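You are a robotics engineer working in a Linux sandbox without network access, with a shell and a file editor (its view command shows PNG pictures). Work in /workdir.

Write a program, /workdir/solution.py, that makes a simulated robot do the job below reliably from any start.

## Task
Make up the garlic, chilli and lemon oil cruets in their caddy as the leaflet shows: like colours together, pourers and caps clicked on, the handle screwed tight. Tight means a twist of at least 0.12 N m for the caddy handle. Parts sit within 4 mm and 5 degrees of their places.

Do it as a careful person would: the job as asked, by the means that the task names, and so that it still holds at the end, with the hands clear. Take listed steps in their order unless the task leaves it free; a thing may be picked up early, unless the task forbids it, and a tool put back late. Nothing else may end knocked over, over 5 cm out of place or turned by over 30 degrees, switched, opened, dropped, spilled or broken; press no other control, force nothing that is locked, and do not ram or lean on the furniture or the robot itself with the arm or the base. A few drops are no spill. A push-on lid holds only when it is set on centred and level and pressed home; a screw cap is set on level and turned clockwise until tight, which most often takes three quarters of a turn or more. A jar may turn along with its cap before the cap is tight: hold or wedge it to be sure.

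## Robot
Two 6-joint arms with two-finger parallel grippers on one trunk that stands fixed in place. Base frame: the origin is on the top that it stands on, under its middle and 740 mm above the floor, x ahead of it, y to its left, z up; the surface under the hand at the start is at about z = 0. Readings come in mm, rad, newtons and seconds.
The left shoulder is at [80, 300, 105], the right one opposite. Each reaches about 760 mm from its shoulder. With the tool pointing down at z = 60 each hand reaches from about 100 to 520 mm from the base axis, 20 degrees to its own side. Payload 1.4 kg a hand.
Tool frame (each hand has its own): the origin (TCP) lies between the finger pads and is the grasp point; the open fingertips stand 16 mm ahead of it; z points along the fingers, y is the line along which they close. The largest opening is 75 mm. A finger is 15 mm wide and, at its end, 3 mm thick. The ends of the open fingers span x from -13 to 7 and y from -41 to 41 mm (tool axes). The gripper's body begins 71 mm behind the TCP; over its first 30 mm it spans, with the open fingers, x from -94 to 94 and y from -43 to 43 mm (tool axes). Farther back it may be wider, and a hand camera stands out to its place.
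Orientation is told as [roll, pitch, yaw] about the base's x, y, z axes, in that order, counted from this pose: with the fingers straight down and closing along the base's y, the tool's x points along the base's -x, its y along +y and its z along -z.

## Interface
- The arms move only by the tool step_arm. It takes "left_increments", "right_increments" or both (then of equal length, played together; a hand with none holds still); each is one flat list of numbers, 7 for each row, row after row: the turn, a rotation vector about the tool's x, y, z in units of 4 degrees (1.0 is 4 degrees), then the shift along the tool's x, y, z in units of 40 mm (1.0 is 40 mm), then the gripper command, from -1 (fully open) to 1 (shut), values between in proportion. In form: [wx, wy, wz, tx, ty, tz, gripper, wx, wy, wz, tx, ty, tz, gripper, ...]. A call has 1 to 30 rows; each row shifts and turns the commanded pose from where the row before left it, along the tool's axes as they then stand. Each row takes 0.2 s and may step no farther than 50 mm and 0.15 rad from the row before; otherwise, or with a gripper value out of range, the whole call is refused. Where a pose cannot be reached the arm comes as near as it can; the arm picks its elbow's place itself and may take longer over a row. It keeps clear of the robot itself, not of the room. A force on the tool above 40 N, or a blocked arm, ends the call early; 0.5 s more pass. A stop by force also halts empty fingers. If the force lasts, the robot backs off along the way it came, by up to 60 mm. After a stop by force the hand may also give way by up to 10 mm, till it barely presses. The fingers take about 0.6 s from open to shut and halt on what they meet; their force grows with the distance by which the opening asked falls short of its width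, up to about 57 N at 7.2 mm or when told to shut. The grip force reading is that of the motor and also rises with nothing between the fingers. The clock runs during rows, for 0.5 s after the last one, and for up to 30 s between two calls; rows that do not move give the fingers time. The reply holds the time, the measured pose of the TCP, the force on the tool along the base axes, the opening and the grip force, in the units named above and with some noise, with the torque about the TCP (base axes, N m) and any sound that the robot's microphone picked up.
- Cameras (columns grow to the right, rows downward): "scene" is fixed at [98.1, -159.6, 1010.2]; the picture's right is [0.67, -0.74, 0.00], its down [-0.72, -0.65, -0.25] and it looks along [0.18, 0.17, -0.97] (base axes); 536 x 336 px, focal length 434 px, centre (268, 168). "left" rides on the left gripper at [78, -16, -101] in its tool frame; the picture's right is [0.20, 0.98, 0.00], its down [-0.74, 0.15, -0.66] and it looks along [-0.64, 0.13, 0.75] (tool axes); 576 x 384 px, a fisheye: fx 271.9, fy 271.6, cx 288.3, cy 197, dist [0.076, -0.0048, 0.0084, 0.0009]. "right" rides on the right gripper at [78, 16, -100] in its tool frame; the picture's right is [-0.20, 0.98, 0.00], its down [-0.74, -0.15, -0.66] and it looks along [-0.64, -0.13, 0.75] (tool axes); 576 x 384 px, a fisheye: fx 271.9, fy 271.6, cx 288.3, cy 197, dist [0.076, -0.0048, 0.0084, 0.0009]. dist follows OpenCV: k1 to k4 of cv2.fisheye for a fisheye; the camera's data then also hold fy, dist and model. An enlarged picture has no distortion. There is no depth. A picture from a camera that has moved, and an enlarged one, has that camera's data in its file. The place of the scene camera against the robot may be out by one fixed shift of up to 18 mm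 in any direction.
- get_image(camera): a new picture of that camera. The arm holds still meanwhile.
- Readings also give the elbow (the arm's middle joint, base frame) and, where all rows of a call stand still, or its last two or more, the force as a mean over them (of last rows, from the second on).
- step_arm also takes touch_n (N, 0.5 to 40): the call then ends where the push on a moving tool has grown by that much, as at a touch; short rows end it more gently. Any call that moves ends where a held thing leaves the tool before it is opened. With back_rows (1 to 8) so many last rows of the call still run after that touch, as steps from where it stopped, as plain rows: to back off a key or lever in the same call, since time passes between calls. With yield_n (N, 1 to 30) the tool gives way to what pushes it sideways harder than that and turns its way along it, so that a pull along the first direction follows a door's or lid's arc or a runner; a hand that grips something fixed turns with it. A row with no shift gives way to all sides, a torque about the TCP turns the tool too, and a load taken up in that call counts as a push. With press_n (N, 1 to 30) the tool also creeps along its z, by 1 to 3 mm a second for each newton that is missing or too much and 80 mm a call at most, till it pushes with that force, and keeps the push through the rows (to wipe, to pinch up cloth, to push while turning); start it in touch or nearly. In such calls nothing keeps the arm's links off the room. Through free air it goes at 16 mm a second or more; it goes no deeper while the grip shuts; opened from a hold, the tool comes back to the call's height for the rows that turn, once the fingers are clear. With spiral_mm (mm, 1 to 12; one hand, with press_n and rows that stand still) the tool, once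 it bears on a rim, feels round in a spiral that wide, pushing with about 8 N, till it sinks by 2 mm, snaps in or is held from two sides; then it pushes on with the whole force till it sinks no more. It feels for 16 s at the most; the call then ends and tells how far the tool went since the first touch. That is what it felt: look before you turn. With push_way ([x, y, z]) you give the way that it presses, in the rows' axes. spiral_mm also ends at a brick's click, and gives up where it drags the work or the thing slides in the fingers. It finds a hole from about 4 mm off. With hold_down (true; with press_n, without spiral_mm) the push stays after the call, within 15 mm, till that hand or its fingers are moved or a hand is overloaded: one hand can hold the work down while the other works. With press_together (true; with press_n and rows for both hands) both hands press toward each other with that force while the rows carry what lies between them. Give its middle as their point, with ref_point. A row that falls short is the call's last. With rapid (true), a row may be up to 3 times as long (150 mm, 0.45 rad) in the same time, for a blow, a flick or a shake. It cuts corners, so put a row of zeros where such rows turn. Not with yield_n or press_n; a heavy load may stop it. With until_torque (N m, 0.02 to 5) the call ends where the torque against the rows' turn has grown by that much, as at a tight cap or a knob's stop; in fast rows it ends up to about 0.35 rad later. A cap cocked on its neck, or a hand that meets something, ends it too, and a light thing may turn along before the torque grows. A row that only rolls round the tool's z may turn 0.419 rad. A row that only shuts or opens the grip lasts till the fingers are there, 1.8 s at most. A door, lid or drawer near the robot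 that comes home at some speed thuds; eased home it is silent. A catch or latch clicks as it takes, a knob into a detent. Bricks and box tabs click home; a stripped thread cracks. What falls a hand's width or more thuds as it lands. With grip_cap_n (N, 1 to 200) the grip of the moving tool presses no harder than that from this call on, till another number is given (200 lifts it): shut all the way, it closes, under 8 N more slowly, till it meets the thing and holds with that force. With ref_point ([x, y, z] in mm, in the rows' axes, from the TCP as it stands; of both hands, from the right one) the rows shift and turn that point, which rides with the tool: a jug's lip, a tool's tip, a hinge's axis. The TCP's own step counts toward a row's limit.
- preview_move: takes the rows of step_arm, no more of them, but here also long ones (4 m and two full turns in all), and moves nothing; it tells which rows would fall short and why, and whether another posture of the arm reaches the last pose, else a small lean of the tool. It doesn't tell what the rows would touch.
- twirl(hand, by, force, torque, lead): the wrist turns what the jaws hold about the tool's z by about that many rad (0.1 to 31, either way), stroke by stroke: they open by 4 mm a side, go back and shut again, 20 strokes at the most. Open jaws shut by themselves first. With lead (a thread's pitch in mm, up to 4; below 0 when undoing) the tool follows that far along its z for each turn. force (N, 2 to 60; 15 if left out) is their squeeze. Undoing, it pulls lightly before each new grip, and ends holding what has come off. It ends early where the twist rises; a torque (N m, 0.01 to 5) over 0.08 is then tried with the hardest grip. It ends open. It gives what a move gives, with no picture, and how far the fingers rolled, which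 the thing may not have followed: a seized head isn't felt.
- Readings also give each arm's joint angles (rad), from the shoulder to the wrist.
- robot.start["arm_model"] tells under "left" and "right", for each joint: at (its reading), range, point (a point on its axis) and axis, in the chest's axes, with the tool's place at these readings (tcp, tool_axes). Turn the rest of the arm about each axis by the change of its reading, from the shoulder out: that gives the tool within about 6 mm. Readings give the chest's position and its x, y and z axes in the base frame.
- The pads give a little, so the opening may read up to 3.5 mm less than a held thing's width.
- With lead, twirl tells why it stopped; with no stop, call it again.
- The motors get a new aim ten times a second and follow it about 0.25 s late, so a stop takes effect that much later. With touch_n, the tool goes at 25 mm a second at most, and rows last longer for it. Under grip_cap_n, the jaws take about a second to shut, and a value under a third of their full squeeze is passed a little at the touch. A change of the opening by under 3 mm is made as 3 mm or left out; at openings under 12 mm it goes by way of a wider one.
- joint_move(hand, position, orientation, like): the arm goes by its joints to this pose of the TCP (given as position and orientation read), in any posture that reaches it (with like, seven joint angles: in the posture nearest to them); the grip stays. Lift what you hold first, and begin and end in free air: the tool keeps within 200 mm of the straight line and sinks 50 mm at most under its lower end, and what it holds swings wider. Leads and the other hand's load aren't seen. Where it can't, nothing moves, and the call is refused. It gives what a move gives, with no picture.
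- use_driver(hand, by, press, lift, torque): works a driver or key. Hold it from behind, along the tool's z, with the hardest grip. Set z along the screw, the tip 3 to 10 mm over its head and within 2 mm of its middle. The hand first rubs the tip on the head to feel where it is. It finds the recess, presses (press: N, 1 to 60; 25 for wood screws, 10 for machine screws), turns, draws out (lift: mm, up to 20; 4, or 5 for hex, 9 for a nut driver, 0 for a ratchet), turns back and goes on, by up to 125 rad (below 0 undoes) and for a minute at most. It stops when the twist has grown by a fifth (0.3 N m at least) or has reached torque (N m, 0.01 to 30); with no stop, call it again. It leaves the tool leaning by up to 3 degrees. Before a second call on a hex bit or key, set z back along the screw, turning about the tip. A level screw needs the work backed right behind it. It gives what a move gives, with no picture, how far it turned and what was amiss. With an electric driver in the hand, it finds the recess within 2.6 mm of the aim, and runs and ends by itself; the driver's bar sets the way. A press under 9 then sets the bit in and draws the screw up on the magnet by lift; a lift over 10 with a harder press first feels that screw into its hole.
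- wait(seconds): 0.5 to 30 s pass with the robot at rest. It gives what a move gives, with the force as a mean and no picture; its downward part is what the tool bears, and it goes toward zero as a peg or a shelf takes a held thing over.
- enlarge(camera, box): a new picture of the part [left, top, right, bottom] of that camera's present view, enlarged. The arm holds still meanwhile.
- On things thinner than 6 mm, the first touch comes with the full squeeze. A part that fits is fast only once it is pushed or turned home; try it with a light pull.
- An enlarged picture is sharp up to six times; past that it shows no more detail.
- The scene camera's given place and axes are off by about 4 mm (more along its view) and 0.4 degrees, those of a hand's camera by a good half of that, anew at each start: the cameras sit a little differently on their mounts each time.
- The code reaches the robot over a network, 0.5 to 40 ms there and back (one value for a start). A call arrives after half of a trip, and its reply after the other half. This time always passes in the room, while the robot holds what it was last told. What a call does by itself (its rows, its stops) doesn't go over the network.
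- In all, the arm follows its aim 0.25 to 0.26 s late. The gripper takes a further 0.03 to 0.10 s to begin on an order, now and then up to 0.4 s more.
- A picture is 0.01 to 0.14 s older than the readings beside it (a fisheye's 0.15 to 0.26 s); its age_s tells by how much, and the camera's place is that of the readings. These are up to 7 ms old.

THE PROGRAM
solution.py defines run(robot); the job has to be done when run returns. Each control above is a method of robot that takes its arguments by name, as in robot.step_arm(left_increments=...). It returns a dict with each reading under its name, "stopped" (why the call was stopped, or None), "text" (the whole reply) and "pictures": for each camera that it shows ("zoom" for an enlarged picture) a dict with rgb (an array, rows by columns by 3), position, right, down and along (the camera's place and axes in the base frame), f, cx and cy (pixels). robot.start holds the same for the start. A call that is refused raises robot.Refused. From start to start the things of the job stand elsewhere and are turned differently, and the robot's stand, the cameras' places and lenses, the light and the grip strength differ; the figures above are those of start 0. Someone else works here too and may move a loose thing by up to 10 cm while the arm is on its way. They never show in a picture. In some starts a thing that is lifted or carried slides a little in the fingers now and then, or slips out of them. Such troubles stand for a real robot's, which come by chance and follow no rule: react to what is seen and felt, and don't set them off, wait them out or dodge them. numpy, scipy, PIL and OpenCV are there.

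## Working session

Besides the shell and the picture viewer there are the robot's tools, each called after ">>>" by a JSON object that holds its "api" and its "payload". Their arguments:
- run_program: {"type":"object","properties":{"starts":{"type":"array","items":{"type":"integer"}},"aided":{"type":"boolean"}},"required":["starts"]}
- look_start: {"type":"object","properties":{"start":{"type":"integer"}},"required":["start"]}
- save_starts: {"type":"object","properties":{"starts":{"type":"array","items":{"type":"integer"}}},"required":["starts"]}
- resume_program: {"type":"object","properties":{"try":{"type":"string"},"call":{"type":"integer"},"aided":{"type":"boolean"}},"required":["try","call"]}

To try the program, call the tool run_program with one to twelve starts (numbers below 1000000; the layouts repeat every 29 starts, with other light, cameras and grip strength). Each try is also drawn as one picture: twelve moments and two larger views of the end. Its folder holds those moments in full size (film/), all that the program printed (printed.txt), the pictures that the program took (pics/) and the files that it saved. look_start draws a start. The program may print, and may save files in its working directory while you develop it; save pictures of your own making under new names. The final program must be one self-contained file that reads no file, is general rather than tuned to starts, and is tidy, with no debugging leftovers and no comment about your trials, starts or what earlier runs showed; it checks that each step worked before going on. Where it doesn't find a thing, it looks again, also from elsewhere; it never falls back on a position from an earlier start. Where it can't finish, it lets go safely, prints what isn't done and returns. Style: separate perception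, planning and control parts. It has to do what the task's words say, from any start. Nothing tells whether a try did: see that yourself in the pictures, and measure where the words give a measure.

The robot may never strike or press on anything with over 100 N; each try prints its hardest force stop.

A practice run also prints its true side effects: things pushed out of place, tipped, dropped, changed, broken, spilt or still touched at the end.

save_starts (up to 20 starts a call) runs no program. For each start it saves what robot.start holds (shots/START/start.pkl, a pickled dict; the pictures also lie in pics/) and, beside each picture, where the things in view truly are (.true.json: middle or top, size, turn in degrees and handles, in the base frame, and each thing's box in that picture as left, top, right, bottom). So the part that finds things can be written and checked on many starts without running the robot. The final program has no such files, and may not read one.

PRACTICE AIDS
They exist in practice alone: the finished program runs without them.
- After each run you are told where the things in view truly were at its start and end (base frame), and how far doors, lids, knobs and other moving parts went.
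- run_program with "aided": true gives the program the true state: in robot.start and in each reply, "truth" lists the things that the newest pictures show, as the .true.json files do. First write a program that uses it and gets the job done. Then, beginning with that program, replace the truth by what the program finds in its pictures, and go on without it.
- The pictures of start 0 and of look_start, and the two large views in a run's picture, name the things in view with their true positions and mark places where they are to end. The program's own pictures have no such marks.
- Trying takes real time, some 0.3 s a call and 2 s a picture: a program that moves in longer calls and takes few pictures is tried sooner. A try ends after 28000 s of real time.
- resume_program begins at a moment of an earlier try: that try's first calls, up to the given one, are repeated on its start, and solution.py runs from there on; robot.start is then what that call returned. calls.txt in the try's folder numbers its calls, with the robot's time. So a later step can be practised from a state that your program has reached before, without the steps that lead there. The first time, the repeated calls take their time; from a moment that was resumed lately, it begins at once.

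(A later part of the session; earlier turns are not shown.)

```bash
cd /workdir && cat src/d_eyes.py src/e_plan.py
```

```text
# ======================================================================
# Perception: following and finding the parts in pictures
# ======================================================================

SEEN, HIDDEN, MISSING = "seen", "hidden", "missing"
WORK_AREA = np.array([(90.0, -640.0), (480.0, 560.0)])
SCAN_STEP = 3.0


class View:
    """A picture of a hand's camera, held against the belief."""

    def __init__(self, belief, tool, picture):
        self.belief, self.tool, self.picture = belief, tool, picture

    # ---- what should be in sight

    def in_sight(self, points, skip=None):
        """Which points (camera frame) are in the picture and behind no thing but skip."""
        camera = self.tool.camera
        clear = self.picture.holds(self.picture.project(points)) & (points[:, 2] > 10)
        clear[clear] = ~gripper_hides(self.tool.opening, camera.local[:3, 3],
                                      apply(camera.local, points[clear]))
        rays, camera_pose = unit(points), camera.pose
        for other in self.belief.found_parts():
            if other is skip or other.kind == "tray":
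                continue
            middle = apply(inverse(camera_pose), other.middle)
            size = math.hypot(height_of(other.kind), width_of(other.kind)) / 2
            near = clear & (middle @ middle - (rays @ middle) ** 2 < size ** 2)
            if near.any():
                into = inverse(other.pose) @ camera_pose
                clear[near] = ~thing_hides(other.kind, into[:3, 3], apply(into, points[near]), 0.3)
        return clear

    def outline(self, part, seen_pose):
        """The part's outline that is in sight, and what share of the whole that is."""
        eye = inverse(seen_pose)[:3, 3]
        spacing = np.clip(3 * norm(eye) / self.picture.focal[0],
                          *np.array([0.04, 0.15]) * width_of(part.kind))
        whole = own_outline(part.kind, part.colour, eye, spacing)
        outline = subset(whole, self.in_sight(apply(seen_pose, whole.points), part))
        return outline, outline.trust.sum() / whole.trust.sum()

    # ---- following

    def fit(self, part, search=True):
        """A fit of the part near where it is believed, with its rates and its share in sight."""
        seen_pose, rates = self.belief.relation(part, self.tool.camera)
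        spread = self.belief.spread(rates)
        outline, share = self.outline(part, seen_pose)
        if share < 0.15 or len(outline.points) < 14:
            return None, rates, share
        start, slack = seen_pose, SCAN_STEP + 2
        if search:
            start, slack = best_start(self.picture, seen_pose, outline, spread)
        for _ in range(3):
            fit = fit_outline(self.picture, seen_pose, outline, spread, start, slack)
            moved = apply(fit.pose, outline.points) - apply(seen_pose, outline.points)
            if np.abs(moved).max() < 1.5 or slack < 1.6:
                break
            start, slack = fit.pose, 1.5
            outline, share = self.outline(part, start)
            if share < 0.15 or len(outline.points) < 14:
                return None, rates, share
        return fit, rates, share

    @staticmethod
    def convinces(fit, matched=0.5):
        return fit is not None and fit.matched > matched and fit.tinted > 0.35 and fit.surprise < 25

    def follow(self, part):
        """Corrects the belief by the part's look; tells whether it was seen, hidden or missing."""
        fit, rates, share = self.fit(part)
        if fit is None:
            return HIDDEN
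        if not self.convinces(fit, 0.72) and part.kind != "tray":
            before = self.belief.covariance.copy()
            self.doubt(part)
            wider, rates, _ = self.fit(part)
            if self.convinces(wider) and (wider.matched > fit.matched + 0.1
                                          or not self.convinces(fit)):
                fit = wider
            else:
                self.belief.covariance = before
        if not self.convinces(fit):
            return MISSING if share > 0.4 else HIDDEN
        self.belief.learn(rates, fit.information, fit.pull)
        return SEEN

    def doubt(self, part):
        """Allows that the part has been nudged, or has slid in the fingers."""
        if part.held:
            pinch = self.belief.tools[part.parent.side].pose @ pose(UP * 8)
            self.belief.loosen(part, (4, 0.2, 4), (0.5, 6, 0.5), pinch)
        elif part.parent is not None:
            self.belief.loosen(part, (1.5, 1.5, 3), (2, 2, 0))
        else:
            self.belief.loosen(part, (5, 5, 0.5), (0.5, 0.5, 4), pose(part.middle))

    def follow_fingers(self):
        """Corrects the camera's mount by the look of the fingers."""
        seen_pose, rates = self.belief.relation(self.tool, self.tool.camera)
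        spread, outline = self.belief.spread(rates), finger_outline(self.tool.opening)
        fit = fit_outline(self.picture, seen_pose, outline, spread,
                          *best_start(self.picture, seen_pose, outline, spread))
        if self.convinces(fit, 0.7):
            self.belief.learn(rates, fit.information, fit.pull)
            return True
        return False

    # ---- finding

    def spots(self, around, radius):
        """A grid of points of the table within radius of a place."""
        low = np.maximum(around[:2] - radius, WORK_AREA[0] - 60)
        high = np.minimum(around[:2] + radius, WORK_AREA[1] + [0, 60])
        x, y = np.meshgrid(*(np.arange(a, b, SCAN_STEP) for a, b in zip(low, high)))
        spots = np.column_stack([x.ravel(), y.ravel(), np.zeros(x.size)])
        return spots[np.hypot(*(spots - around)[:, :2].T) < radius]

    def promising(self, kind, colour, rest, spots):
        """Which shifts of the pose rest put a thing's coloured piece on its colour."""
        lathe, to_camera = SHAPES[kind][0], inverse(self.tool.camera.pose)
        radius, height = 0.85 * lathe.profile[:, 0].max(), np.median(lathe.profile[:, 1])
        probes = np.array([radius * level(k * math.pi / 4) + UP * height for k in range(8)])
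        points = apply(to_camera @ rest, probes) + (spots @ to_camera[:3, :3].T)[:, None]
        uv = self.picture.project(points)
        inside = (self.picture.holds(uv) & (points[..., 2] > 10)).sum(axis=1) >= 5
        if colour == PLAIN or not inside.any():
            return inside
        tints = self.picture.maps(1.4)[0]
        values = np.concatenate([sample(tints, chunk)[..., colour]
                                 for chunk in np.array_split(uv[inside], 1 + len(uv) // 30000)])
        inside[inside] = np.sort(values, axis=1)[:, -4:].mean(axis=1) > 0.4
        return inside

    def scan(self, kind, colour, rest, spots):
        """The best few matches of a thing in the pose rest, shifted to each spot: (score, pose)."""
        spots = spots[self.promising(kind, colour, rest, spots)]
        to_camera, scores = inverse(self.tool.camera.pose), np.zeros(len(spots))
        tiles = np.floor(spots[:, :2] / 60) @ [1000, 1]
        for tile in np.unique(tiles):
            chosen = tiles == tile
            middle = spots[chosen].mean(axis=0)
            seen_pose = to_camera @ shifted(rest, middle)
            outline = own_outline(kind, colour, inverse(seen_pose)[:3, 3], 2.5)
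            outline = subset(outline, slice(None, None, 1 + len(outline.points) // 70))
            scores[chosen] = shift_scores(self.picture, seen_pose, outline,
                                          (spots[chosen] - middle) @ to_camera[:3, :3].T, SCAN_STEP)
        best = []
        while len(best) < 4 and len(scores) and scores.max() > 0.2:
            spot = spots[scores.argmax()]
            best.append((scores.max(), shifted(rest, spot)))
            scores[np.linalg.norm(spots - spot, axis=1) < 12] = 0
        return best

    def caddy_guesses(self, spots):
        """Poses of the caddy: a vivid ring is found first, then the turn about that ring."""
        to_camera, guesses = inverse(self.tool.camera.pose), []
        nudges = np.array(list(itertools.product((-3, 0, 3), (-3, 0, 3), (0,))))
        for colour in (RED, YELLOW):
            for _, ring in self.scan("ring", colour, pose(UP * CADDY_FLOOR), spots)[:2]:
                for turn in np.arange(0, 360, 6) * DEG:
                    guess = ring @ pose(rotation=rot(UP * turn)) @ pose(-ring_place(colour))
                    seen_pose = to_camera @ guess
                    outline = joined([lathe_outline(lathe, inverse(seen_pose)[:3, 3], 8)
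                                      for lathe in SHAPES["caddy"][2:]])
                    scores = shift_scores(self.picture, seen_pose, outline,
                                          nudges @ to_camera[:3, :3].T, 5)
                    guesses.append((scores.max(), shifted(guess, nudges[scores.argmax()])))
        return guesses

    def guesses(self, part, spots, lying):
        """Likely poses of a part that rests on one of the spots, best first."""
        if part.kind == "caddy":
            guesses = self.caddy_guesses(spots)
        elif lying:
            guesses = [guess for heading in np.arange(0, 360, 30 if part.kind == "cap" else 15) * DEG
                       for guess in self.scan(part.kind, part.colour,
                                              lying_pose(part.kind, np.zeros(3), heading), spots)]
        else:
            guesses = self.scan(part.kind, part.colour, pose(), spots)
        guesses.sort(key=lambda guess: -guess[0])
        return [guess for _, guess in guesses if self.has_room(part, guess)][:5]

    def has_room(self, part, guess):
        """Whether a part could be there without running into a thing that has been found."""
        middle = apply(guess, UP * height_of(part.kind) / 2)
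        return all(norm((other.middle - middle)[:2]) > (width_of(part.kind) + width_of(other.kind)) / 2 - 6
                   for other in self.belief.found_parts()
                   if other.parent is None and other.kind in ("caddy", *HANDLING) and other.upright)

    def suppose(self, part, guess, floor_doubt):
        """Takes a part to rest about in this pose."""
        self.belief.put(part, None, guess)
        rests_on = pose([*part.middle[:2], 0])
        turn = 20 if part.kind == "caddy" or not part.upright else 0
        self.belief.loosen(part, (60, 60, floor_doubt), (0.2, 0.2, turn), rests_on)

    def find(self, part, around, radius, lying=False):
        """Looks for a part within radius of a place; tells whether it is found now."""
        spots, floor_doubt = self.spots(around, radius), 0.3
        if part.kind != "caddy":
            spots[:, 2] = TRAY_FLOOR
            if part.known or lying:
                spots[:, 2], floor_doubt = TRAY_FLOOR / 2, 2.0
        before = part.parent, part.local, self.belief.covariance.copy()
        results = []
        for guess in self.guesses(part, spots, lying):
            self.suppose(part, guess, floor_doubt)
            fit, _, share = self.fit(part, search=False)
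            if self.convinces(fit, 0.63) and share > 0.5:
                results.append((fit.matched * min(1, fit.tinted + 0.3) * share ** 0.25, guess))
        if not results:
            part.parent, part.local, self.belief.covariance = before
            return False
        self.suppose(part, max(results, key=lambda result: result[0])[1], floor_doubt)
        fit, rates, _ = self.fit(part, search=False)
        self.belief.learn(rates, fit.information, fit.pull)
        part.found = True
        return True


# ======================================================================
# Planning: room for the arm
# ======================================================================

def finger_points():
    """Points on one finger, closed to the middle, as (x, y, z, radius)."""
    rows = []
    for z in (16, 11, 5, -2, -10, -19, -29, -40, -50, -60):
        back = -5.6 - 0.9 * (16 - z)
        thick = np.interp(-z, [-15, 12, 24, 60], [3, 7.7, 12.4, 27])
        rows += [(x, y, z, 0) for x in np.linspace(back, 5.6, 2 + int((5.6 - back) / 12))
                 for y in (0, thick)]
    return np.array(rows)


FINGER_POINTS = finger_points()
HAND_BALLS = np.array(
    [(x, y, -72, 13) for x in (-80, -60, -40, -20, 0) for y in (-52, -31, -10, 10, 31, 52)]
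    + [(-44, 0, z, 36) for z in (-105, -135, -165)] + [(x, 0, -122, 13) for x in (5, 25, 45, 62)])
CAMERA_BALL = np.array([85, 18, -110, 24])
OWN_FOOT_RADIUS, OWN_FOOT_TOP = 55.0, 170.0


def hand_balls(side, opening):
    """The hand in its tool's frame, as balls."""
    finger = FINGER_POINTS + [0, opening / 2, 0, 0]
    return np.vstack([finger, finger * [1, -1, 1, 1], HAND_BALLS,
                      CAMERA_BALL * [1, -1 if side == "left" else 1, 1, 1]])


def part_balls(kind, where):
    """A part with this pose, as balls along its axis."""
    rows = []
    for radius, foot, top in BULK[kind]:
        for z in np.linspace(foot, top, 2 + int((top - foot) / 12)):
            rows += [(*apply(where, radius * level(k * math.pi / 4) + UP * z), 0) for k in range(8)]
    return np.array(rows)


def link_balls(points):
    """The arm from its shoulder to its wrist, as balls; points are its joints."""
    shares = np.linspace(0, 1, 6)[:, None]
    middles = np.vstack([a + shares * (b - a) for a, b in zip(points[1:4], points[2:5])])
    return np.column_stack([middles, np.repeat([45, 45, 40], 6)])


class Obstacles:
    """Upright boxes with rounded corners, each in a frame of its own."""

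    def __init__(self):
        self.frames, self.sizes = np.zeros((0, 4, 4)), np.zeros((0, 5))

    def add(self, where, radius, foot, top, half=(0, 0)):
        self.frames = np.concatenate([self.frames, inverse(where)[None]])
        self.sizes = np.vstack([self.sizes, [*half, radius, foot, top]])

    def add_part(self, part, swell=0.0):
        if part.kind == "tray":
            self.add(part.pose, 0, -10, TRAY_FLOOR - 2, TRAY_HALF)
            for k in range(4):
                half = np.abs(level((k + 1) * math.pi / 2)[:2]) * (TRAY_HALF - 2)
                middle = level(k * math.pi / 2) * [*TRAY_HALF - 2, 0]
                self.add(part.pose @ pose(middle), 1, -10, TRAY_RIM - 1.5, half)
            return
        for radius, foot, top in BULK[part.kind]:
            self.add(part.pose, radius + swell, foot, top)

    def gaps(self, balls):
        """How far each ball stays from the nearest obstacle."""
        local = balls[:, :3] @ self.frames[:, :3, :3].transpose(0, 2, 1) + self.frames[:, None, :3, 3]
        sizes = self.sizes[:, None]
        out = np.maximum(np.abs(local[..., :2]) - sizes[..., :2], 0)
        beside = np.hypot(out[..., 0], out[..., 1]) - sizes[..., 2]
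        above = np.maximum(sizes[..., 3] - local[..., 2], local[..., 2] - sizes[..., 4])
        apart = np.where((beside > 0) & (above > 0), np.hypot(beside, above),
                         np.maximum(beside, above))
        return apart.min(axis=0) - balls[:, 3]


class Room:
    """What one arm has to keep clear of, and how much room it has in a posture."""

    JOINT_MARGIN = 2.5 * DEG

    def __init__(self, belief, side, without=()):
        self.belief, self.tool = belief, belief.tools[side]
        self.kinematics = self.tool.kinematics
        self.things, self.own_foot = Obstacles(), Obstacles()
        self.own_foot.add(pose([*self.kinematics.base[:2], 0]), OWN_FOOT_RADIUS, 0, OWN_FOOT_TOP)
        self.add_fixtures()
        for part in belief.found_parts():
            if part not in without and part.root is not self.tool:
                self.things.add_part(part)
        held = belief.held_by(self.tool)
        self.load = np.zeros((0, 4)) if held is None else part_balls(held.kind, held.local)

    def add_fixtures(self):
        """The table, the camera's pole, the leaflet behind the parts, and the other arm."""
        belief = self.belief
        self.things.add(pose(), 5000, -500, -2)
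        self.things.add(pose(), 55, 0, 1000)
        infuser_x = [part.middle[0] for part in belief.parts.values()
                     if part.kind == "infuser stand" and part.known]
        front = max(infuser_x, default=345) + 75
        self.things.add(pose([front + 200, -180, 0], rot([0, 0.3, 0])), 0, -100, 340, (191, 290))
        other = next(tool for tool in belief.tools.values() if tool is not self.tool)
        tool, points, _ = other.kinematics.chain(other.joints)
        for a, b in zip([points[0] * [1, 1, 0], *points[1:4]], points[1:5]):
            self.things.add(pose(a, rot_onto(UP, unit(b - a))), 60, -40, norm(b - a) + 40)
        self.things.add(tool @ pose([5, 0, 0]), 20, -200, 20, (90, 45))

    def cover_unknown(self, top):
        """Takes the whole table to be filled up to this height."""
        self.things.add(pose([600, 0, 0]), 0, -100, top, (460, 900))

    def joints(self, tool):
        """The true joint angles for a tool pose, and their least margin; None if out of reach."""
        joints = self.kinematics.solve(tool)
        if joints is None:
            return None, -1.0
        margin = self.margin(joints)
        return (joints if margin > self.JOINT_MARGIN else None), margin

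    def margin(self, joints):
        read = self.tool.joints_to_read(joints, 1)
        low, high = self.kinematics.limits.T
        straight = read[2] - 28 * DEG
        return min((read - low).min(), (high - read).min(), straight)

    def gap(self, joints, opening, loaded=True):
        """The least gap between the arm, with what it holds, and anything else."""
        tool, points, _ = self.kinematics.chain(joints)
        hand = hand_balls(self.tool.side, opening)
        if loaded:
            hand = np.vstack([hand, self.load])
        hand[:, :3] = apply(tool, hand[:, :3])
        return min(self.things.gaps(np.vstack([hand, link_balls(points)])).min(),
                   self.own_foot.gaps(hand).min())

    def sight_gap(self, tool, target, spare):
        """How widely the camera's line of sight passes things, but for its last stretch."""
        eye = apply(tool, self.tool.camera.local[:3, 3])
        steps = np.arange(spare, max(norm(eye - target), spare + 1), 8.0)[:, None]
        line = target + steps * unit(eye - target)
        return self.things.gaps(np.column_stack([line, np.zeros(len(line))])).min()

    # ---- paths

    def leg_is_free(self, a, b, opening, needed):
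        """Whether the straight way between two postures keeps the gap that needed asks for."""
        share = 0.0
        length = np.abs(b - a) @ [600, 600, 450, 330, 260, 140] + 1
        while share < 1:
            joints = a + share * (b - a)
            gap = self.gap(joints, opening)
            spare = gap - needed(joints)
            if spare < 0:
                return False
            share += max(spare, 12) / length
        return True

    def path(self, goal, opening, margin=14.0):
        """Postures that lead from the present one to goal with room to spare; None if none do."""
        start = self.tool.joints
        ends = [(self.kinematics.chain(q)[0], self.gap(q, opening)) for q in (start, goal)]

        def needed(joints):
            here = self.kinematics.chain(joints)[0][:3, 3]
            return min(margin, *(gap - 1.5 + 0.12 * norm(here - end[:3, 3]) for end, gap in ends))

        def length(route):
            return sum(np.abs(b - a) @ [5, 4, 3, 2, 1.5, 1] for a, b in zip(route[:-1], route[1:]))

        ways_out, ways_in = ([None, *self.raised(end, opening, needed)] for end, _ in ends)
        routes = [[q for q in (start, a, b, goal) if q is not None] for a in ways_out for b in ways_in]
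        known = {}
        for route in sorted(routes, key=length):
            legs = list(zip(route[:-1], route[1:]))
            if any(known.get((id(a), id(b))) is False for a, b in legs):
                continue
            for a, b in legs[::2] + legs[1::2]:
                if (id(a), id(b)) not in known:
                    known[id(a), id(b)] = self.leg_is_free(a, b, opening, needed)
                if not known[id(a), id(b)]:
                    break
            else:
                return route[1:]
        return None

    def raised(self, tool, opening, needed):
        """Free postures above a tool pose, tilted outward as far as the wrist needs it."""
        outward = level(heading_of(tool[:3, 3] - self.kinematics.base))
        postures = []
        for rise, back in itertools.product((35, 75, 120, 180, 240), (0, 70)):
            higher = shifted(tool, UP * rise - outward * back)
            for tilt in np.arange(0, 61, 10) * DEG:
                joints, _ = self.joints(turned(higher, np.cross(outward, UP) * tilt, higher[:3, 3]))
                if joints is not None:
                    if self.gap(joints, opening) > needed(joints):
                        postures.append(joints)
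                    break
        return postures


# ======================================================================
# Planning: grasps and views
# ======================================================================

# A way to take a part: the arm, the tool's pose in the part's frame, the opening
# to come with, and how high above the part the hand first stops to look.
Pick = namedtuple("Pick", "cost side grasp opening rise")
LEAST_GAP = 3.0


def grasp_in_part(kind, tilt, reach):
    """The tool's pose on a part: tilted from its axis, the tips reaching so far past the axis."""
    pinch = np.array([-1.0, 0, FINGERTIP - reach])
    rotation = tool_rotation(0, tilt)
    corners = np.array([(-5.6, 0, FINGERTIP), (5.6, 0, FINGERTIP)]) - pinch
    height = HANDLING[kind].lowest - (corners @ rotation.T)[:, 2].min()
    return pose(UP * height - rotation @ pinch, rotation)


def spun(angle):
    return pose(rotation=rot(UP * angle))


def upright_like(part_pose, seat):
    """The seat's pose, turned about its axis to be as near as can be to the part's."""
    return pose(seat[:3, 3], rot_onto(part_pose[:3, 2], seat[:3, 2]) @ part_pose[:3, :3])


class Planner:
    """Chooses arms, grasps and places to look from."""

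    HEADINGS = np.arange(0, 360, 15) * DEG
    TILTS = np.array([20, 25, 15, 30, 10, 35, 40, 0, -10, -20]) * DEG
    SIDE_TILTS = np.array([55, 60, 70, 80, 90, -55, -60, -70]) * DEG

    def __init__(self, belief):
        self.belief = belief
        self.random = np.random.default_rng(0)

    @staticmethod
    def posture_cost(room, tools):
        """How awkward the tool poses are for the arm; None if one is out of reach."""
        cost = 0.0
        for tool in tools:
            joints, margin = room.joints(tool)
            if joints is None:
                return None
            cost = max(cost, 3 * ramp(margin, 14 * DEG, 2 * DEG) ** 2
                       + 0.25 * (joints[4] - math.pi / 2) ** 2 + 0.08 * joints[5] ** 2)
        return cost

    @staticmethod
    def crowding_cost(room, tools, opening):
        """How near the hand comes to things at these poses; None if too near."""
        gap = min(room.gap(room.kinematics.solve(tool), opening, False) for tool in tools)
        return None if gap < LEAST_GAP else 3 * ramp(gap, 7.5, LEAST_GAP) ** 2

    def station(self, room, options, opening, target, spare, limit=math.inf):
        """The cheapest of several runs of tool poses to work along: (cost, index), or None."""
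        costs = [self.posture_cost(room, (tools[0], tools[-1])) for tools in options]
        best = None
        for cost, index in sorted((cost, i) for i, cost in enumerate(costs) if cost is not None):
            if cost >= limit:
                break
            tools = options[index]
            cost += 1.5 * ramp(room.sight_gap(tools[0], target, spare), 10, -10)
            crowding = self.crowding_cost(room, tools, opening) if cost < limit else None
            if crowding is not None and cost + crowding < limit:
                limit = cost + crowding
                best = limit, index
        return best

    def placing(self, room, part, grasp, goal, depth, limit=math.inf):
        """The best turn of an upright part about its axis at the goal: (cost, its pose), or None."""
        opening = HANDLING[part.kind].width + 10
        goals = [goal @ spun(heading) for heading in self.HEADINGS]
        rises = np.linspace(0, depth + 30, 4)
        options = [[shifted(g @ grasp, UP * rise) for rise in rises] for g in goals]
        best = self.station(room, options, opening, apply(goal, UP * depth), 38, limit)
        return best and (best[0], goals[best[1]])

    def grasp_options(self, part):
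        """Grasps that suit the way the part rests: (cost, pose on the part, its turns about it)."""
        if part.upright:
            for tilt in self.TILTS:
                yield 2 * (tilt - 22 * DEG) ** 2, grasp_in_part(part.kind, tilt, 7), self.HEADINGS
            return
        down = heading_of(-UP @ part.pose[:3, :3])
        for tilt, reach in itertools.product(self.SIDE_TILTS, (7, 4.5, 3)):
            yield (0.5 * (abs(tilt) - 50 * DEG) + 0.2 * (7 - reach),
                   grasp_in_part(part.kind, tilt, reach), [down + (0 if tilt > 0 else math.pi)])

    def picking(self, room, part, grasp, turns, limit):
        """The best way for one arm to come at a part with this grasp, or None."""
        best = None
        rise = 45.0 if not part.upright else max(45.0, height_of(part.kind) - grasp[2, 3] + 30)
        options = [[shifted(part.pose @ spun(turn) @ grasp, UP * up)
                    for up in (0, 10, 25, rise)] for turn in turns]
        target = apply(part.pose, UP * grasp[2, 3])
        for spare, extra in ((16, 0), (11, 0.5), (7, 1.5)):
            opening = HANDLING[part.kind].width + spare + 5 * (part.kind == "infuser")
            found = self.station(room, options, opening, target, 38, limit - extra)
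            if found:
                limit = found[0] + extra
                best = Pick(limit, room.tool.side, spun(turns[found[1]]) @ grasp, opening, rise)
        return best

    def pick(self, part):
        """The best pick after which the same hand can seat the part, or None."""
        support, local = self.belief.seat_of(part)
        seat, best = support.pose @ local, None
        for side in SIDES:
            room, room_after = Room(self.belief, side), Room(self.belief, side, [part])
            for cost, grasp, turns in self.grasp_options(part):
                limit = (best.cost if best else math.inf) - cost
                pick = self.picking(room, part, grasp, turns, limit)
                placing = pick and self.placing(room_after, part, grasp, seat,
                                                HANDLING[part.kind].depth, limit - pick.cost)
                if placing:
                    best = pick._replace(cost=cost + pick.cost + placing[0])
        return best

    # ---- views

    def high_postures(self, room, count):
        """Free postures, drawn at random, in which the camera looks down on the table."""
        draw, base = self.random.uniform, room.kinematics.base
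        for _ in range(count):
            azimuth = draw(-1.5, 1.0) * np.sign(base[1])
            place = base * [1, 1, 0] + draw(90, 400) * level(azimuth) + UP * draw(130, 330)
            rotation = tool_rotation(azimuth, draw(5, 45) * DEG) @ rot(UP * draw(-2, 2))
            rotation = rot(level(azimuth) * draw(-0.5, 0.5)) @ rotation
            joints, _ = room.joints(pose(place, rotation))
            if joints is not None:
                yield joints, pose(place, rotation)

    def sight_worth(self, tool, tool_pose, points, best_distance):
        """How well the camera would see each point from this tool pose, from 0 to 1."""
        camera = tool_pose @ tool.camera.local
        seen = apply(inverse(camera), points)
        uv, distance = tool.lens.project(seen), np.linalg.norm(seen, axis=1)
        inside = np.minimum(uv, tool.lens.size - uv).min(axis=1)
        steep = (camera[2, 3] - points[:, 2]) / distance
        hidden = gripper_hides(tool.opening, tool.camera.local[:3, 3],
                               apply(tool.camera.local, seen), 8)
        return (ramp(inside, 15, 45) * ramp(steep, 0.25, 0.6) * ~hidden * (seen[:, 2] > 0)
                * np.minimum(1, (best_distance / distance) ** 2))

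    def view(self, rooms, points, weights, best_distance):
        """Arms and postures that would see most of the weighted points, best first."""
        views = []
        for room in rooms:
            tool = room.tool
            for joints, tool_pose in self.high_postures(room, 500):
                worth = weights @ self.sight_worth(tool, tool_pose, points, best_distance)
                views.append((worth * (1 - 0.03 * np.abs(joints - tool.joints).sum()), room, joints))
        views.sort(key=lambda view: -view[0])
        return ((room, joints) for _, room, joints in views
                if room.gap(joints, room.tool.opening) > 20)

    @staticmethod
    def parking(room):
        """A posture high up and out of the way on the arm's own side."""
        azimuth = 0.45 * np.sign(room.kinematics.base[1])
        place = room.kinematics.base * [1, 1, 0] + 190 * level(azimuth) + UP * 300
        return room.kinematics.solve(pose(place, tool_rotation(azimuth, 36 * DEG)))
```

```bash
cd /workdir && cat src/f_control.py src/g_job.py src/z_debug.py exp.py cfg.json build.py
```

```text
# ======================================================================
# Control: moving the arms and taking pictures
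# ======================================================================

class Setback(Exception):
    """A step did not go as planned; the job takes stock and tries anew."""


def eased(count):
    """Shares of a way, one for each row, that start and end gently."""
    shares = np.arange(1, count + 1) / count
    return shares ** 2 * (3 - 2 * shares)


def between(a, b, share):
    turn = rot_vector(a[:3, :3].T @ b[:3, :3])
    return pose(a[:3, 3] + share * (b[:3, 3] - a[:3, 3]), a[:3, :3] @ rot(share * turn))


def steps_in(a, b, shift, turn):
    """How many steps of this shift and turn lie between two poses."""
    change = twist_of(inverse(a) @ b)
    return max(norm(change[:3]) / shift, norm(change[3:]) / turn)


class Arm:
    """One arm. Goals are true poses; the belief turns them into what the motors are told."""

    ROW_SHIFT, ROW_TURN = 42.0, 0.135

    def __init__(self, robot, belief, side):
        self.robot, self.belief, self.side = robot, belief, side
        self.tool = belief.tools[side]
        self.asked = MAX_OPENING
        self.wood = wood_colour(robot.start["pictures"][side]["rgb"])
        self.reply = robot.start

    def take(self, reply):
        self.reply = reply
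        for side, tool in self.belief.tools.items():
            self.belief.take_reading(side, read_pose(reply, side))
            tool.opening = reply[side + "_width"]
        return reply

    def send(self, changes, still=1, **options):
        """Moves the tool by these changes of pose, a row for each; tells why it stopped, if so."""
        grip = 1 - 2 * self.asked / MAX_OPENING
        twists = [twist_of(change) for change in changes] + [np.zeros(6)] * still
        rows = [[*twist[3:] / (4 * DEG), *twist[:3] / 40, grip] for twist in twists]
        for first in range(0, len(rows), 30):
            flat = [round(float(value), 5) for row in rows[first:first + 30] for value in row]
            reply = self.take(self.robot.step_arm(**{self.side + "_increments": flat}, **options))
            if reply["stopped"]:
                return reply["stopped"]
        return None

    def trace(self, readings, **options):
        """Moves the tool through these poses, as they would be read."""
        poses = [self.tool.reading, *readings]
        return self.send([inverse(a) @ b for a, b in zip(poses[:-1], poses[1:])], **options)

    def to_read(self, goal):
        reading = self.tool.pose_to_read(goal)
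        if reading is None:
            raise Setback("a pose is out of reach")
        return reading

    def follow(self, route):
        """Goes through these true postures, straight in the joints from one to the next."""
        chain, readings = self.tool.kinematics.chain, []
        stops = [self.tool.read_joints, *map(self.tool.joints_to_read, route)]
        for a, b in zip(stops[:-1], stops[1:]):
            coarse = [chain(a + share * (b - a))[0] for share in np.linspace(0, 1, 9)]
            steps = 8 * max(steps_in(p, q, self.ROW_SHIFT, self.ROW_TURN)
                            for p, q in zip(coarse[:-1], coarse[1:]))
            readings += [chain(a + share * (b - a))[0] for share in eased(int(1.5 * steps) + 2)]
        stopped = self.trace(readings)
        if stopped or steps_in(self.tool.reading, readings[-1], 15, 5 * DEG) > 1:
            raise Setback(f"the {self.side} arm did not get through: {stopped}")

    def slide(self, goal, step=20.0, **options):
        """Goes straight to a true pose; tells why it stopped, if so."""
        here, there = self.tool.reading, self.to_read(goal)
        count = int(1.5 * steps_in(here, there, step, step / 250)) + 1
        return self.trace([between(here, there, share) for share in eased(count)], **options)

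    def miss(self, goal, point):
        """How far a point that rides with the tool is from where the goal puts it."""
        return apply(goal @ inverse(self.tool.pose), point) - point

    def settle(self, goal, point=None, within=0.35, tries=4):
        """Nudges the tool, against the joints' friction, till it stands at the goal."""
        riding = np.zeros(3) if point is None else apply(inverse(self.tool.pose), point)
        for _ in range(tries):
            miss = self.miss(goal, apply(self.tool.pose, riding))
            if norm(miss * [1, 1, 0.5]) < within and steps_in(self.tool.pose, goal, 3, 0.7 * DEG) < 1:
                return
            stopped = self.slide(goal)
            if stopped:
                raise Setback(f"the {self.side} hand met something: {stopped}")

    def set_opening(self, opening):
        self.asked = float(np.clip(opening, 0, MAX_OPENING))
        self.send([], still=3)
        return self.tool.opening

    def press(self, force, rows=8):
        """Presses straight down with this force; tells what was heard."""
        down = [round(float(v), 4) for v in -self.tool.pose[2, :3]]
        self.send([], still=rows, press_n=force, push_way=down)
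        return self.reply["text"]

    def look(self, focus=None):
        """A view from where the hand stands, enlarged around these points if they are few."""
        box = None if focus is None else self.box_around(focus)
        if box is None:
            reply = self.robot.get_image(camera=self.side)
        else:
            reply = self.robot.enlarge(camera=self.side, box=box)
        picture = Picture(next(iter(reply["pictures"].values())), self.wood)
        self.belief.take_reading(self.side, picture.given_pose @ inverse(self.tool.given_mount))
        return View(self.belief, self.tool, picture)

    def box_around(self, points):
        lens = self.tool.lens
        uv = np.clip(lens.project(apply(inverse(self.tool.camera.pose), points)), 0, lens.size)
        low, high = uv.min(axis=0), uv.max(axis=0)
        side = max(110, (high - low).max() + 30)
        if side > 330:
            return None
        corner = np.clip((low + high - side) / 2, 0, lens.size - side).astype(int)
        return [int(v) for v in (*corner, *(corner + int(side)))]


# ======================================================================
# The job
# ======================================================================

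class Unfinished(Exception):
    """The job cannot go on."""


def around(where, radius, heights):
    """Points that frame an upright stretch of a thing with this pose."""
    return apply(where, [radius * level(k * math.pi / 4) + UP * z for k in range(8) for z in heights])


class Job:
    ORDER = ("cruet", "infuser", "pourer", "cap", "handle")
    NEIGHBOURS = {"caddy": (), "cruet": ("cruet", "handle"), "handle": ("cruet",),
                  "infuser": ("infuser", "pourer"), "pourer": ("infuser", "pourer"),
                  "cap": ("cap", "pourer")}

    def __init__(self, robot):
        self.robot, self.belief = robot, Belief(robot.start)
        self.planner = Planner(self.belief)
        self.arms = {side: Arm(robot, self.belief, side) for side in SIDES}
        self.parked = set()
        self.sightings = {part: 0 for part in self.belief.parts.values()}
        self.finger_looks = {side: 0 for side in SIDES}

    def parts_of(self, *kinds):
        return [part for kind in kinds for part in self.belief.parts.values() if part.kind == kind]

    # ---- getting about

    def room(self, side, without=()):
        room = Room(self.belief, side, without)
        if not self.belief.part("handle").found:
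            room.cover_unknown(228)
        elif not all(part.found for part in self.parts_of("cruet", "infuser", "caddy")):
            room.cover_unknown(125)
        return room

    def travel(self, arm, joints, opening=None):
        """Takes the arm to a posture along a free path."""
        if opening is not None:
            arm.asked = opening
        route = self.room(arm.side).path(joints, max(arm.asked, arm.tool.opening))
        if route is None:
            raise Setback(f"the {arm.side} arm has no free path")
        self.parked.discard(arm.side)
        arm.follow(route)

    def park(self, arm):
        if arm.side not in self.parked:
            self.travel(arm, self.planner.parking(self.room(arm.side)))
            self.parked.add(arm.side)

    def use(self, side):
        """The arm of this side, once the other one is out of the way."""
        self.park(self.arms[SIDES[side == "left"]])
        return self.arms[side]

    def rise(self, arm):
        """Lifts a hand straight up from where it starts, tilting it as far as the wrist needs."""
        room, start, route = self.room(arm.side), arm.tool.pose, []
        outward = level(heading_of(start[:3, 3] - room.kinematics.base))
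        for height in (170, 215, 275):
            higher = shifted(start, UP * (height - start[2, 3]))
            for tilt in np.arange(0, 61, 3) * DEG:
                joints, margin = room.joints(
                    turned(higher, np.cross(outward, UP) * tilt, higher[:3, 3]))
                if margin > 4 * DEG:
                    route.append(joints)
                    break
        arm.follow(route)

    # ---- looking

    def take_in(self, view, parts=None):
        """Follows the parts (or all) in a view, and gives the verdict on each."""
        verdicts = {}
        for part in parts or self.parts_of("caddy", "pourer", "cruet", "infuser", "cap", "handle", "tray"):
            if part.found:
                verdicts[part] = view.follow(part)
                self.sightings[part] += verdicts[part] == SEEN
                part.known |= self.sightings[part] >= 2
        return verdicts

    def likely_place(self, part):
        if part.known:
            return part.middle * [1, 1, 0]
        near = [other.middle for other in self.parts_of(*self.NEIGHBOURS[part.kind]) if other.found]
        return np.mean(near, axis=0) * [1, 1, 0] if near else None

    def search(self, parts):
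        """Looks from more and more places till each part has been seen twice."""
        x, y = np.meshgrid(*(np.arange(a, b, 40) for a, b in WORK_AREA.T))
        points = np.column_stack([x.ravel(), y.ravel(), np.full(x.size, 20.0)])
        unseen = {part: np.ones(len(points)) for part in parts}
        for _ in range(16):
            wanted = [part for part in parts if not part.found or self.sightings[part] < 2]
            if not wanted:
                return
            goals, weights = [points], [np.zeros(len(points))]
            for part in wanted:
                if part.found:
                    goals.append(apply(part.pose, [0 * UP, UP * height_of(part.kind)]))
                    weights.append([0.5, 0.5])
                    continue
                place = self.likely_place(part)
                if place is None:
                    chance = np.exp(-0.5 * (((points - [300, 50, 20]) / [90, 300, 1]) ** 2).sum(axis=1))
                else:
                    chance = np.exp(-0.5 * (np.linalg.norm(points - place, axis=1) / 90) ** 2) + 0.01
                weights[0] += chance * unseen[part] / (chance @ unseen[part])
            view = self.look_out(np.vstack(goals), np.concatenate(weights))
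            self.take_stock(view, wanted)
            worth = self.planner.sight_worth(view.tool, view.tool.pose, points, 400)
            for part in parts:
                unseen[part] *= 1 - 0.85 * worth
        lost = [part.name for part in parts if not part.found]
        if lost:
            raise Unfinished("not found: " + ", ".join(lost))

    def look_out(self, points, weights, distance=330):
        """A view from where most of the weighted points are in sight."""
        rooms = [self.room(side) for side in SIDES]
        for room, joints in itertools.islice(self.planner.view(rooms, points, weights, distance), 12):
            try:
                arm = self.use(room.tool.side)
                self.travel(arm, joints)
            except Setback:
                continue
            view = arm.look()
            if self.finger_looks[arm.side] < 3 and self.belief.held_by(arm.tool) is None:
                self.finger_looks[arm.side] += view.follow_fingers()
            return view
        raise Unfinished("no place to look from")

    def take_stock(self, view, wanted):
        """Follows all that has been found, and looks for those of the wanted that have not."""
        for part, verdict in self.take_in(view).items():
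            if verdict == MISSING and part in wanted and self.sightings[part] < 2:
                part.found = False
        for part in wanted:
            if not part.found and self.find(view, part):
                self.sightings[part] = 1

    def find(self, view, part):
        place = self.likely_place(part)
        place, radius = (np.zeros(3), 900) if place is None else (place, 330)
        if part.kind == "handle" and radius > 330:
            return False
        may_lie = part.kind == "cap" or (part.known and part.kind != "caddy")
        return view.find(part, place, radius) or (may_lie and view.find(part, place, radius, True))

    def lose(self, part, why):
        """Notes that a part is no longer where it was believed to be."""
        if part.parent is not None:
            self.belief.attach(part, None)
        part.found = part.seated = False
        self.sightings[part] = 0
        raise Setback(f"the {part.name} {why}")

    def survey(self):
        for arm in self.arms.values():
            picture = Picture(self.robot.start["pictures"][arm.side], arm.wood)
            self.finger_looks[arm.side] += View(self.belief, arm.tool, picture).follow_fingers()
        for arm in self.arms.values():
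            self.rise(arm)
        self.search(self.parts_of("caddy", "pourer", "infuser", "cruet", "cap", "handle"))
        self.belief.place_tray()
        for part in self.parts_of("infuser", "handle"):
            stand = self.belief.part(part.kind + " stand", part.colour)
            self.belief.put(stand, part, pose())
            self.belief.attach(stand, None)
            stand.known = stand.found = True

    # ---- picking up

    def pick(self, part):
        plan = self.planner.pick(part)
        if plan is None:
            raise Unfinished(f"no way to take the {part.name}")
        arm = self.use(plan.side)
        joints, _ = self.room(plan.side).joints(shifted(part.pose @ plan.grasp, UP * plan.rise))
        self.travel(arm, joints, plan.opening)
        planned = part.middle
        for rise in (20, 0, None):
            focus = around(part.pose, width_of(part.kind) / 2 + 6, (0, height_of(part.kind)))
            verdict = self.take_in(arm.look(focus), [part, self.belief.tray])[part]
            if verdict != SEEN:
                self.lose(part, "is not where it was")
            if norm(part.middle - planned) > 14:
                raise Setback(f"the {part.name} has moved")
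            goal = shifted(part.pose @ plan.grasp, UP * (rise or 0))
            if rise is not None:
                arm.settle(shifted(goal, UP * (arm.tool.pose[2, 3] - goal[2, 3])), within=2.0)
                stopped = arm.slide(goal, **({} if rise else {"touch_n": 12}))
                if stopped:
                    raise Setback(f"the hand met something by the {part.name}: {stopped}")
            arm.settle(goal, within=2.0 if rise else 0.6)
        self.grip(arm, part)

    def grip(self, arm, part):
        width = HANDLING[part.kind].width
        opening = arm.set_opening(width - 9)
        if not -4.5 < opening - width < 1.5:
            arm.set_opening(max(opening, width) + 12)
            arm.slide(shifted(arm.tool.pose, UP * 40))
            raise Setback(f"the fingers did not close on the {part.name}")
        self.belief.grasp(part, arm.tool)
        arm.slide(shifted(arm.tool.pose, UP * 30))
        self.check_hold(arm, part)

    def check_hold(self, arm, part):
        if arm.tool.opening < HANDLING[part.kind].width - 6:
            self.lose(part, "slipped out of the fingers")

    # ---- putting in place

    def seat_pose(self, part):
        support, local = self.belief.seat_of(part)
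        return support.pose @ local

    def goal_over_seat(self, part, rise):
        """The tool's pose that holds the part upright, so high above its seat."""
        seat = self.seat_pose(part) @ pose(UP * rise)
        return upright_like(part.pose, seat) @ inverse(part.local)

    def supports_of(self, part):
        """What the part will rest on, from the caddy up."""
        support = self.belief.seat_of(part)[0]
        return [support] if support.kind == "caddy" else [*self.supports_of(support), support]

    def look_at_fit(self, arm, part):
        """Sees where the held part and its seat are."""
        handling, supports = HANDLING[part.kind], self.supports_of(part)
        radius = width_of(part.kind) / 2 + 6
        focus = np.vstack([around(part.pose, radius, (0, min(height_of(part.kind), 100))),
                           around(self.seat_pose(part), max(radius, 28), (-SIGHT_BELOW[part.kind], 0))])
        self.belief.loosen(part, (0.15, 0.02, 0.15), (0.05, 0.3, 0.05), arm.tool.pose)
        verdicts = self.take_in(arm.look(focus), [*supports, part])
        if verdicts[supports[-1]] != SEEN and SEEN not in [verdicts[s] for s in supports]:
            self.lose(self.belief.caddy, "is not where it was")
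        if verdicts[part] != SEEN:
            raise Setback(f"the {part.name} is not seen in the fingers")

    def deliver(self, part):
        arm, handling = self.use(part.parent.side), HANDLING[part.kind]
        room = self.room(arm.side)
        placing = self.planner.placing(room, part, inverse(part.local), self.seat_pose(part), handling.depth)
        if placing is None:
            raise Unfinished(f"no way to seat the {part.name}")
        joints, _ = room.joints(shifted(placing[1] @ inverse(part.local), UP * (handling.depth + 25)))
        self.travel(arm, joints)
        self.check_hold(arm, part)
        for gap in (12, 4, 4, 4):
            self.look_at_fit(arm, part)
            goal = self.goal_over_seat(part, handling.depth + gap)
            if gap == 4 and norm(arm.miss(goal, part.pose[:3, 3]) * [1, 1, 0.2]) < 0.5:
                break
            arm.settle(goal, part.pose[:3, 3], 0.8 if gap > 4 else 0.3)
        self.insert(arm, part)

    def insert(self, arm, part):
        handling = HANDLING[part.kind]
        stopped = arm.slide(self.goal_over_seat(part, -2), step=6, touch_n=10)
        if handling.push:
            arm.look()
            arm.press(handling.push)
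        self.belief.let_drift(arm.tool, 0.5)
        self.belief.loosen(part, (1, 0.02, 1), (0.1, 1, 0.1), arm.tool.pose)
        self.look_at_fit(arm, part)
        self.release(arm, part)

    def release(self, arm, part):
        support, local = self.belief.seat_of(part)
        arm.set_opening(HANDLING[part.kind].width + 12)
        self.belief.put(part, support, upright_like(inverse(support.pose) @ part.pose, local))
        self.belief.loosen(part, (0.6, 0.6, 3), (1, 1, 0))
        arm.slide(shifted(arm.tool.pose, UP * 25))
        focus = around(part.pose, 35, (-20, height_of(part.kind)))
        self.take_in(arm.look(focus), [*self.supports_of(part), part])
        part.seated = True

    def make_up(self, part):
        """Gets one part into its place, whatever state it is in."""
        for _ in range(8):
            try:
                lost = [p for p in (*self.supports_of(part), part) if not p.found]
                if lost:
                    self.search(lost)
                if not part.held:
                    self.pick(part)
                self.deliver(part)
                return
            except Setback as setback:
                print("Trying again:", setback)
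        raise Unfinished(f"the {part.name} is not in its place")

    def run(self):
        self.survey()
        for kind in self.ORDER:
            for part in self.parts_of(kind):
                self.make_up(part)
        for arm in self.arms.values():
            self.park(arm)


SIGHT_BELOW = {"cruet": 0, "infuser": -10, "pourer": 65, "cap": 42, "handle": 0}


def run(robot):
    try:
        Job(robot).run()
    except Unfinished as why:
        print("Not done:", why)


# ---------------- debug (not in the final program)
import json, os, pickle, sys, time, traceback
cv2.setNumThreads(1)
np.set_printoptions(precision=2, suppress=True, linewidth=200)
CFG = json.load(open('/workdir/cfg.json'))
_LOG = open('log.txt', 'w'); _N = {'call': 0, 'pic': 0, 'view': None, 'rgb': None, 't': 0, 'truth': {}}
TN={'white cruet':'garlic oil cruet','red cruet':'chilli oil cruet','yellow cruet':'lemon oil cruet','white infuser':'garlic infuser','red infuser':'chilli infuser','yellow infuser':'lemon infuser','caddy':'cruet caddy','handle':'caddy handle','tray':'pourer tray',**{c+' pourer':c+' pourer' for c in('white','red','yellow')},**{c+' cap':c+' spout cap' for c in('white','red','yellow')}}
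def L(*a):
    _LOG.write(' '.join(str(x) for x in a) + '\n'); _LOG.flush()
_print = print
def print(*a):
    _print(*a); L('PRINT', *a)
os.makedirs('ov', exist_ok=True); _REC = open('rec.pkl', 'wb'); _SNAP = open('snap.pkl', 'wb')
class Proxy:
    def __init__(s, r):
        s._r = r; s.start = r.start; s.Refused = r.Refused; pickle.dump(('start', None, r.start), _REC)
    def __getattr__(s, name):
        def call(**k):
            if name in ('get_image', 'enlarge'): _flush_view()
            rep = getattr(s._r, name)(**k); _N['call'] += 1
            pickle.dump((name, k, rep), _REC); _REC.flush()
            for t in rep.get('truth') or []:
                if isinstance(t, dict): _N['truth'][t['name']] = t
            if name in ('get_image', 'enlarge'):
                _N['pic'] += 1; _N['rgb'] = next(iter(rep['pictures'].values()))['rgb']
                L(f"#{_N['call']} PIC {_N['pic']}", k)
            elif 't' in rep:
                side = k.get('hand') or ('left' if 'left_increments' in k else 'right')
                o = {a: b for a, b in k.items() if 'increments' not in a and a != 'push_way'}
                extra = [l for l in rep['text'].split('\n') if not l.startswith(('t:', 'left', 'right', 'chest', 'truth'))]
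                L(f"#{_N['call']} {name[:4]} {side[0]} n={len(k.get(side + '_increments', [])) // 7} t={rep['t']} p={rep[side + '_position']} F={rep.get(side + '_mean force', rep[side + '_ft_force'])} M={rep[side + '_torque']} w={rep[side + '_width']}", o or '', rep['stopped'] or '', ' | '.join(extra)[:300])
            else: L(f"#{_N['call']} {name}", rep['text'][:500])
            return rep
        return call
def _flush_view():
    v = _N['view']
    if v is None or 'marks' not in v.__dict__: return
    pickle.dump((_N['pic'], v.snap()), _SNAP); _SNAP.flush()
    k = 1.5; rgb = _N['rgb']
    im = cv2.resize(np.clip(rgb[..., ::-1] * min(2.5, 120 / np.mean(rgb[..., 1])), 0, 255).astype(np.uint8), None, fx=k, fy=k, interpolation=cv2.INTER_CUBIC)
    for uv, col in v.marks:
        for u in (uv + .5) * k: cv2.circle(im, tuple(int(x) for x in np.round(u * 4 - 2)), 3, col, -1, shift=2)
    cv2.imwrite(f"ov/{_N['pic']:03d}.jpg", im[::-1, ::-1], [1, 88]); _N['view'] = None
def _wrap(cls, name, before=None, after=None):
    f = getattr(cls, name)
    def g(*a, **k):
        if before: before(*a, **k)
        r = f(*a, **k)
        if after: after(r, *a, **k)
        return r
    setattr(cls, name, g)
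_FITS = []
def _look(r, arm, *a, **k):
    _N['view'] = r; r.marks = []; r.state = None
    def keep():
        r.state = dict(side=arm.side, camera=r.tool.camera.pose, tool=r.tool.pose, reading=r.tool.reading, opening=r.tool.opening, wood=arm.wood, parts={p.name: p.pose for p in r.belief.found_parts()})
    keep(); r.keep = keep; r.snap = lambda: r.state
def _mark(v, part, col):
    sp = inverse(v.tool.camera.pose) @ part.pose; o, _ = v.outline(part, sp)
    if 'marks' in v.__dict__: v.keep(); v.marks.append((v.picture.project(apply(sp, o.points)), col))
def _fits():
    s = ' '.join('-(%.2f)' % sh if f is None else 'm%.2f t%.2f s%.0f v%.2f;' % (f.matched, f.tinted, f.surprise, sh) for f, _, sh in _FITS[-6:]); any_ = any(f is not None for f, _, _ in _FITS); _FITS.clear(); return s, any_
def _before_follow(v, part):
    _FITS.clear(); _N['was'] = inverse(v.tool.pose) @ part.pose
def _follow(r, v, part):
    s, any_ = _fits()
    if any_:
        _mark(v, part, (0, 255, 0) if r == SEEN else (255, 0, 255)); now = inverse(v.tool.pose) @ part.pose
        d = v.tool.pose[:3, :3] @ (apply(now, UP * height_of(part.kind) / 2) - apply(_N['was'], UP * height_of(part.kind) / 2))
        t = _N['truth'].get(TN.get(part.name))
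        L('    ', part.name, r, s, 'd', d, 'at', part.middle.round(1), 'lean %.1f' % (lean_of(part.pose) / DEG), 'true %s %s' % (np.round(t['centre']).astype(int), t['tilt']) if t else '')
def _find(r, v, part, *a):
    s, any_ = _fits()
    if r: _mark(v, part, (255, 255, 0))
    if any_: L('    FIND', part.name, a[2:], r, s, part.middle.round(1) if r else '')
_wrap(Arm, 'look', after=_look)
_wrap(View, 'fit', after=lambda r, *a, **k: _FITS.append(r))
_wrap(View, 'follow', _before_follow, _follow)
_wrap(View, 'find', lambda *a: _FITS.clear(), _find)
def _rel(job, part):
    sup, loc = job.belief.seat_of(part); rel, H = job.belief.relation(part, sup)
    L('    REL', part.name, 'off', job.seat_pose(part)[:3, :3] @ (rel[:3, 3] - loc[:3, 3]), 'lean %.1f' % (lean_of(rel) / DEG), 'sig', np.sqrt(np.diag(job.belief.spread(H)))[:3])
_wrap(Job, 'look_at_fit', after=lambda r, job, arm, part: _rel(job, part))
_wrap(Job, 'release', after=lambda r, job, arm, part: _rel(job, part))
_wrap(Planner, 'pick', after=lambda r, pl, part: L('PLAN', part.name, r and (r.side, 'cost %.1f tilt %.0f open %.0f' % (r.cost, np.arccos(-r.grasp[2, 2]) / DEG, r.opening))))
for _n in ('search', 'pick', 'grip', 'deliver', 'insert', 'release', 'make_up'):
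    _wrap(Job, _n, lambda job, *a, _n=_n, **k: L('==', _n, [getattr(x, 'name', '') for x in a], 'cpu %.0f' % time.process_time()))
if os.path.exists('/workdir/exp.py'): exec(open('/workdir/exp.py').read())
_run = run
def run(robot):
    try:
        _run(Proxy(robot))
    except Exception:
        print(traceback.format_exc()[-900:])
    _flush_view()
    print('calls', _N['call'], 'pics', _N['pic'], 'cpu %.0f' % time.process_time())
Job.ORDER=("cruet","infuser")
{}
import glob,sys
fs=sorted(glob.glob('/workdir/src/[a-y]_*.py' if 'final' in sys.argv else '/workdir/src/[a-z]_*.py'))
s=''.join(open(f).read() for f in fs);compile(s,'solution.py','exec');open('/workdir/solution.py','w').write(s)
```

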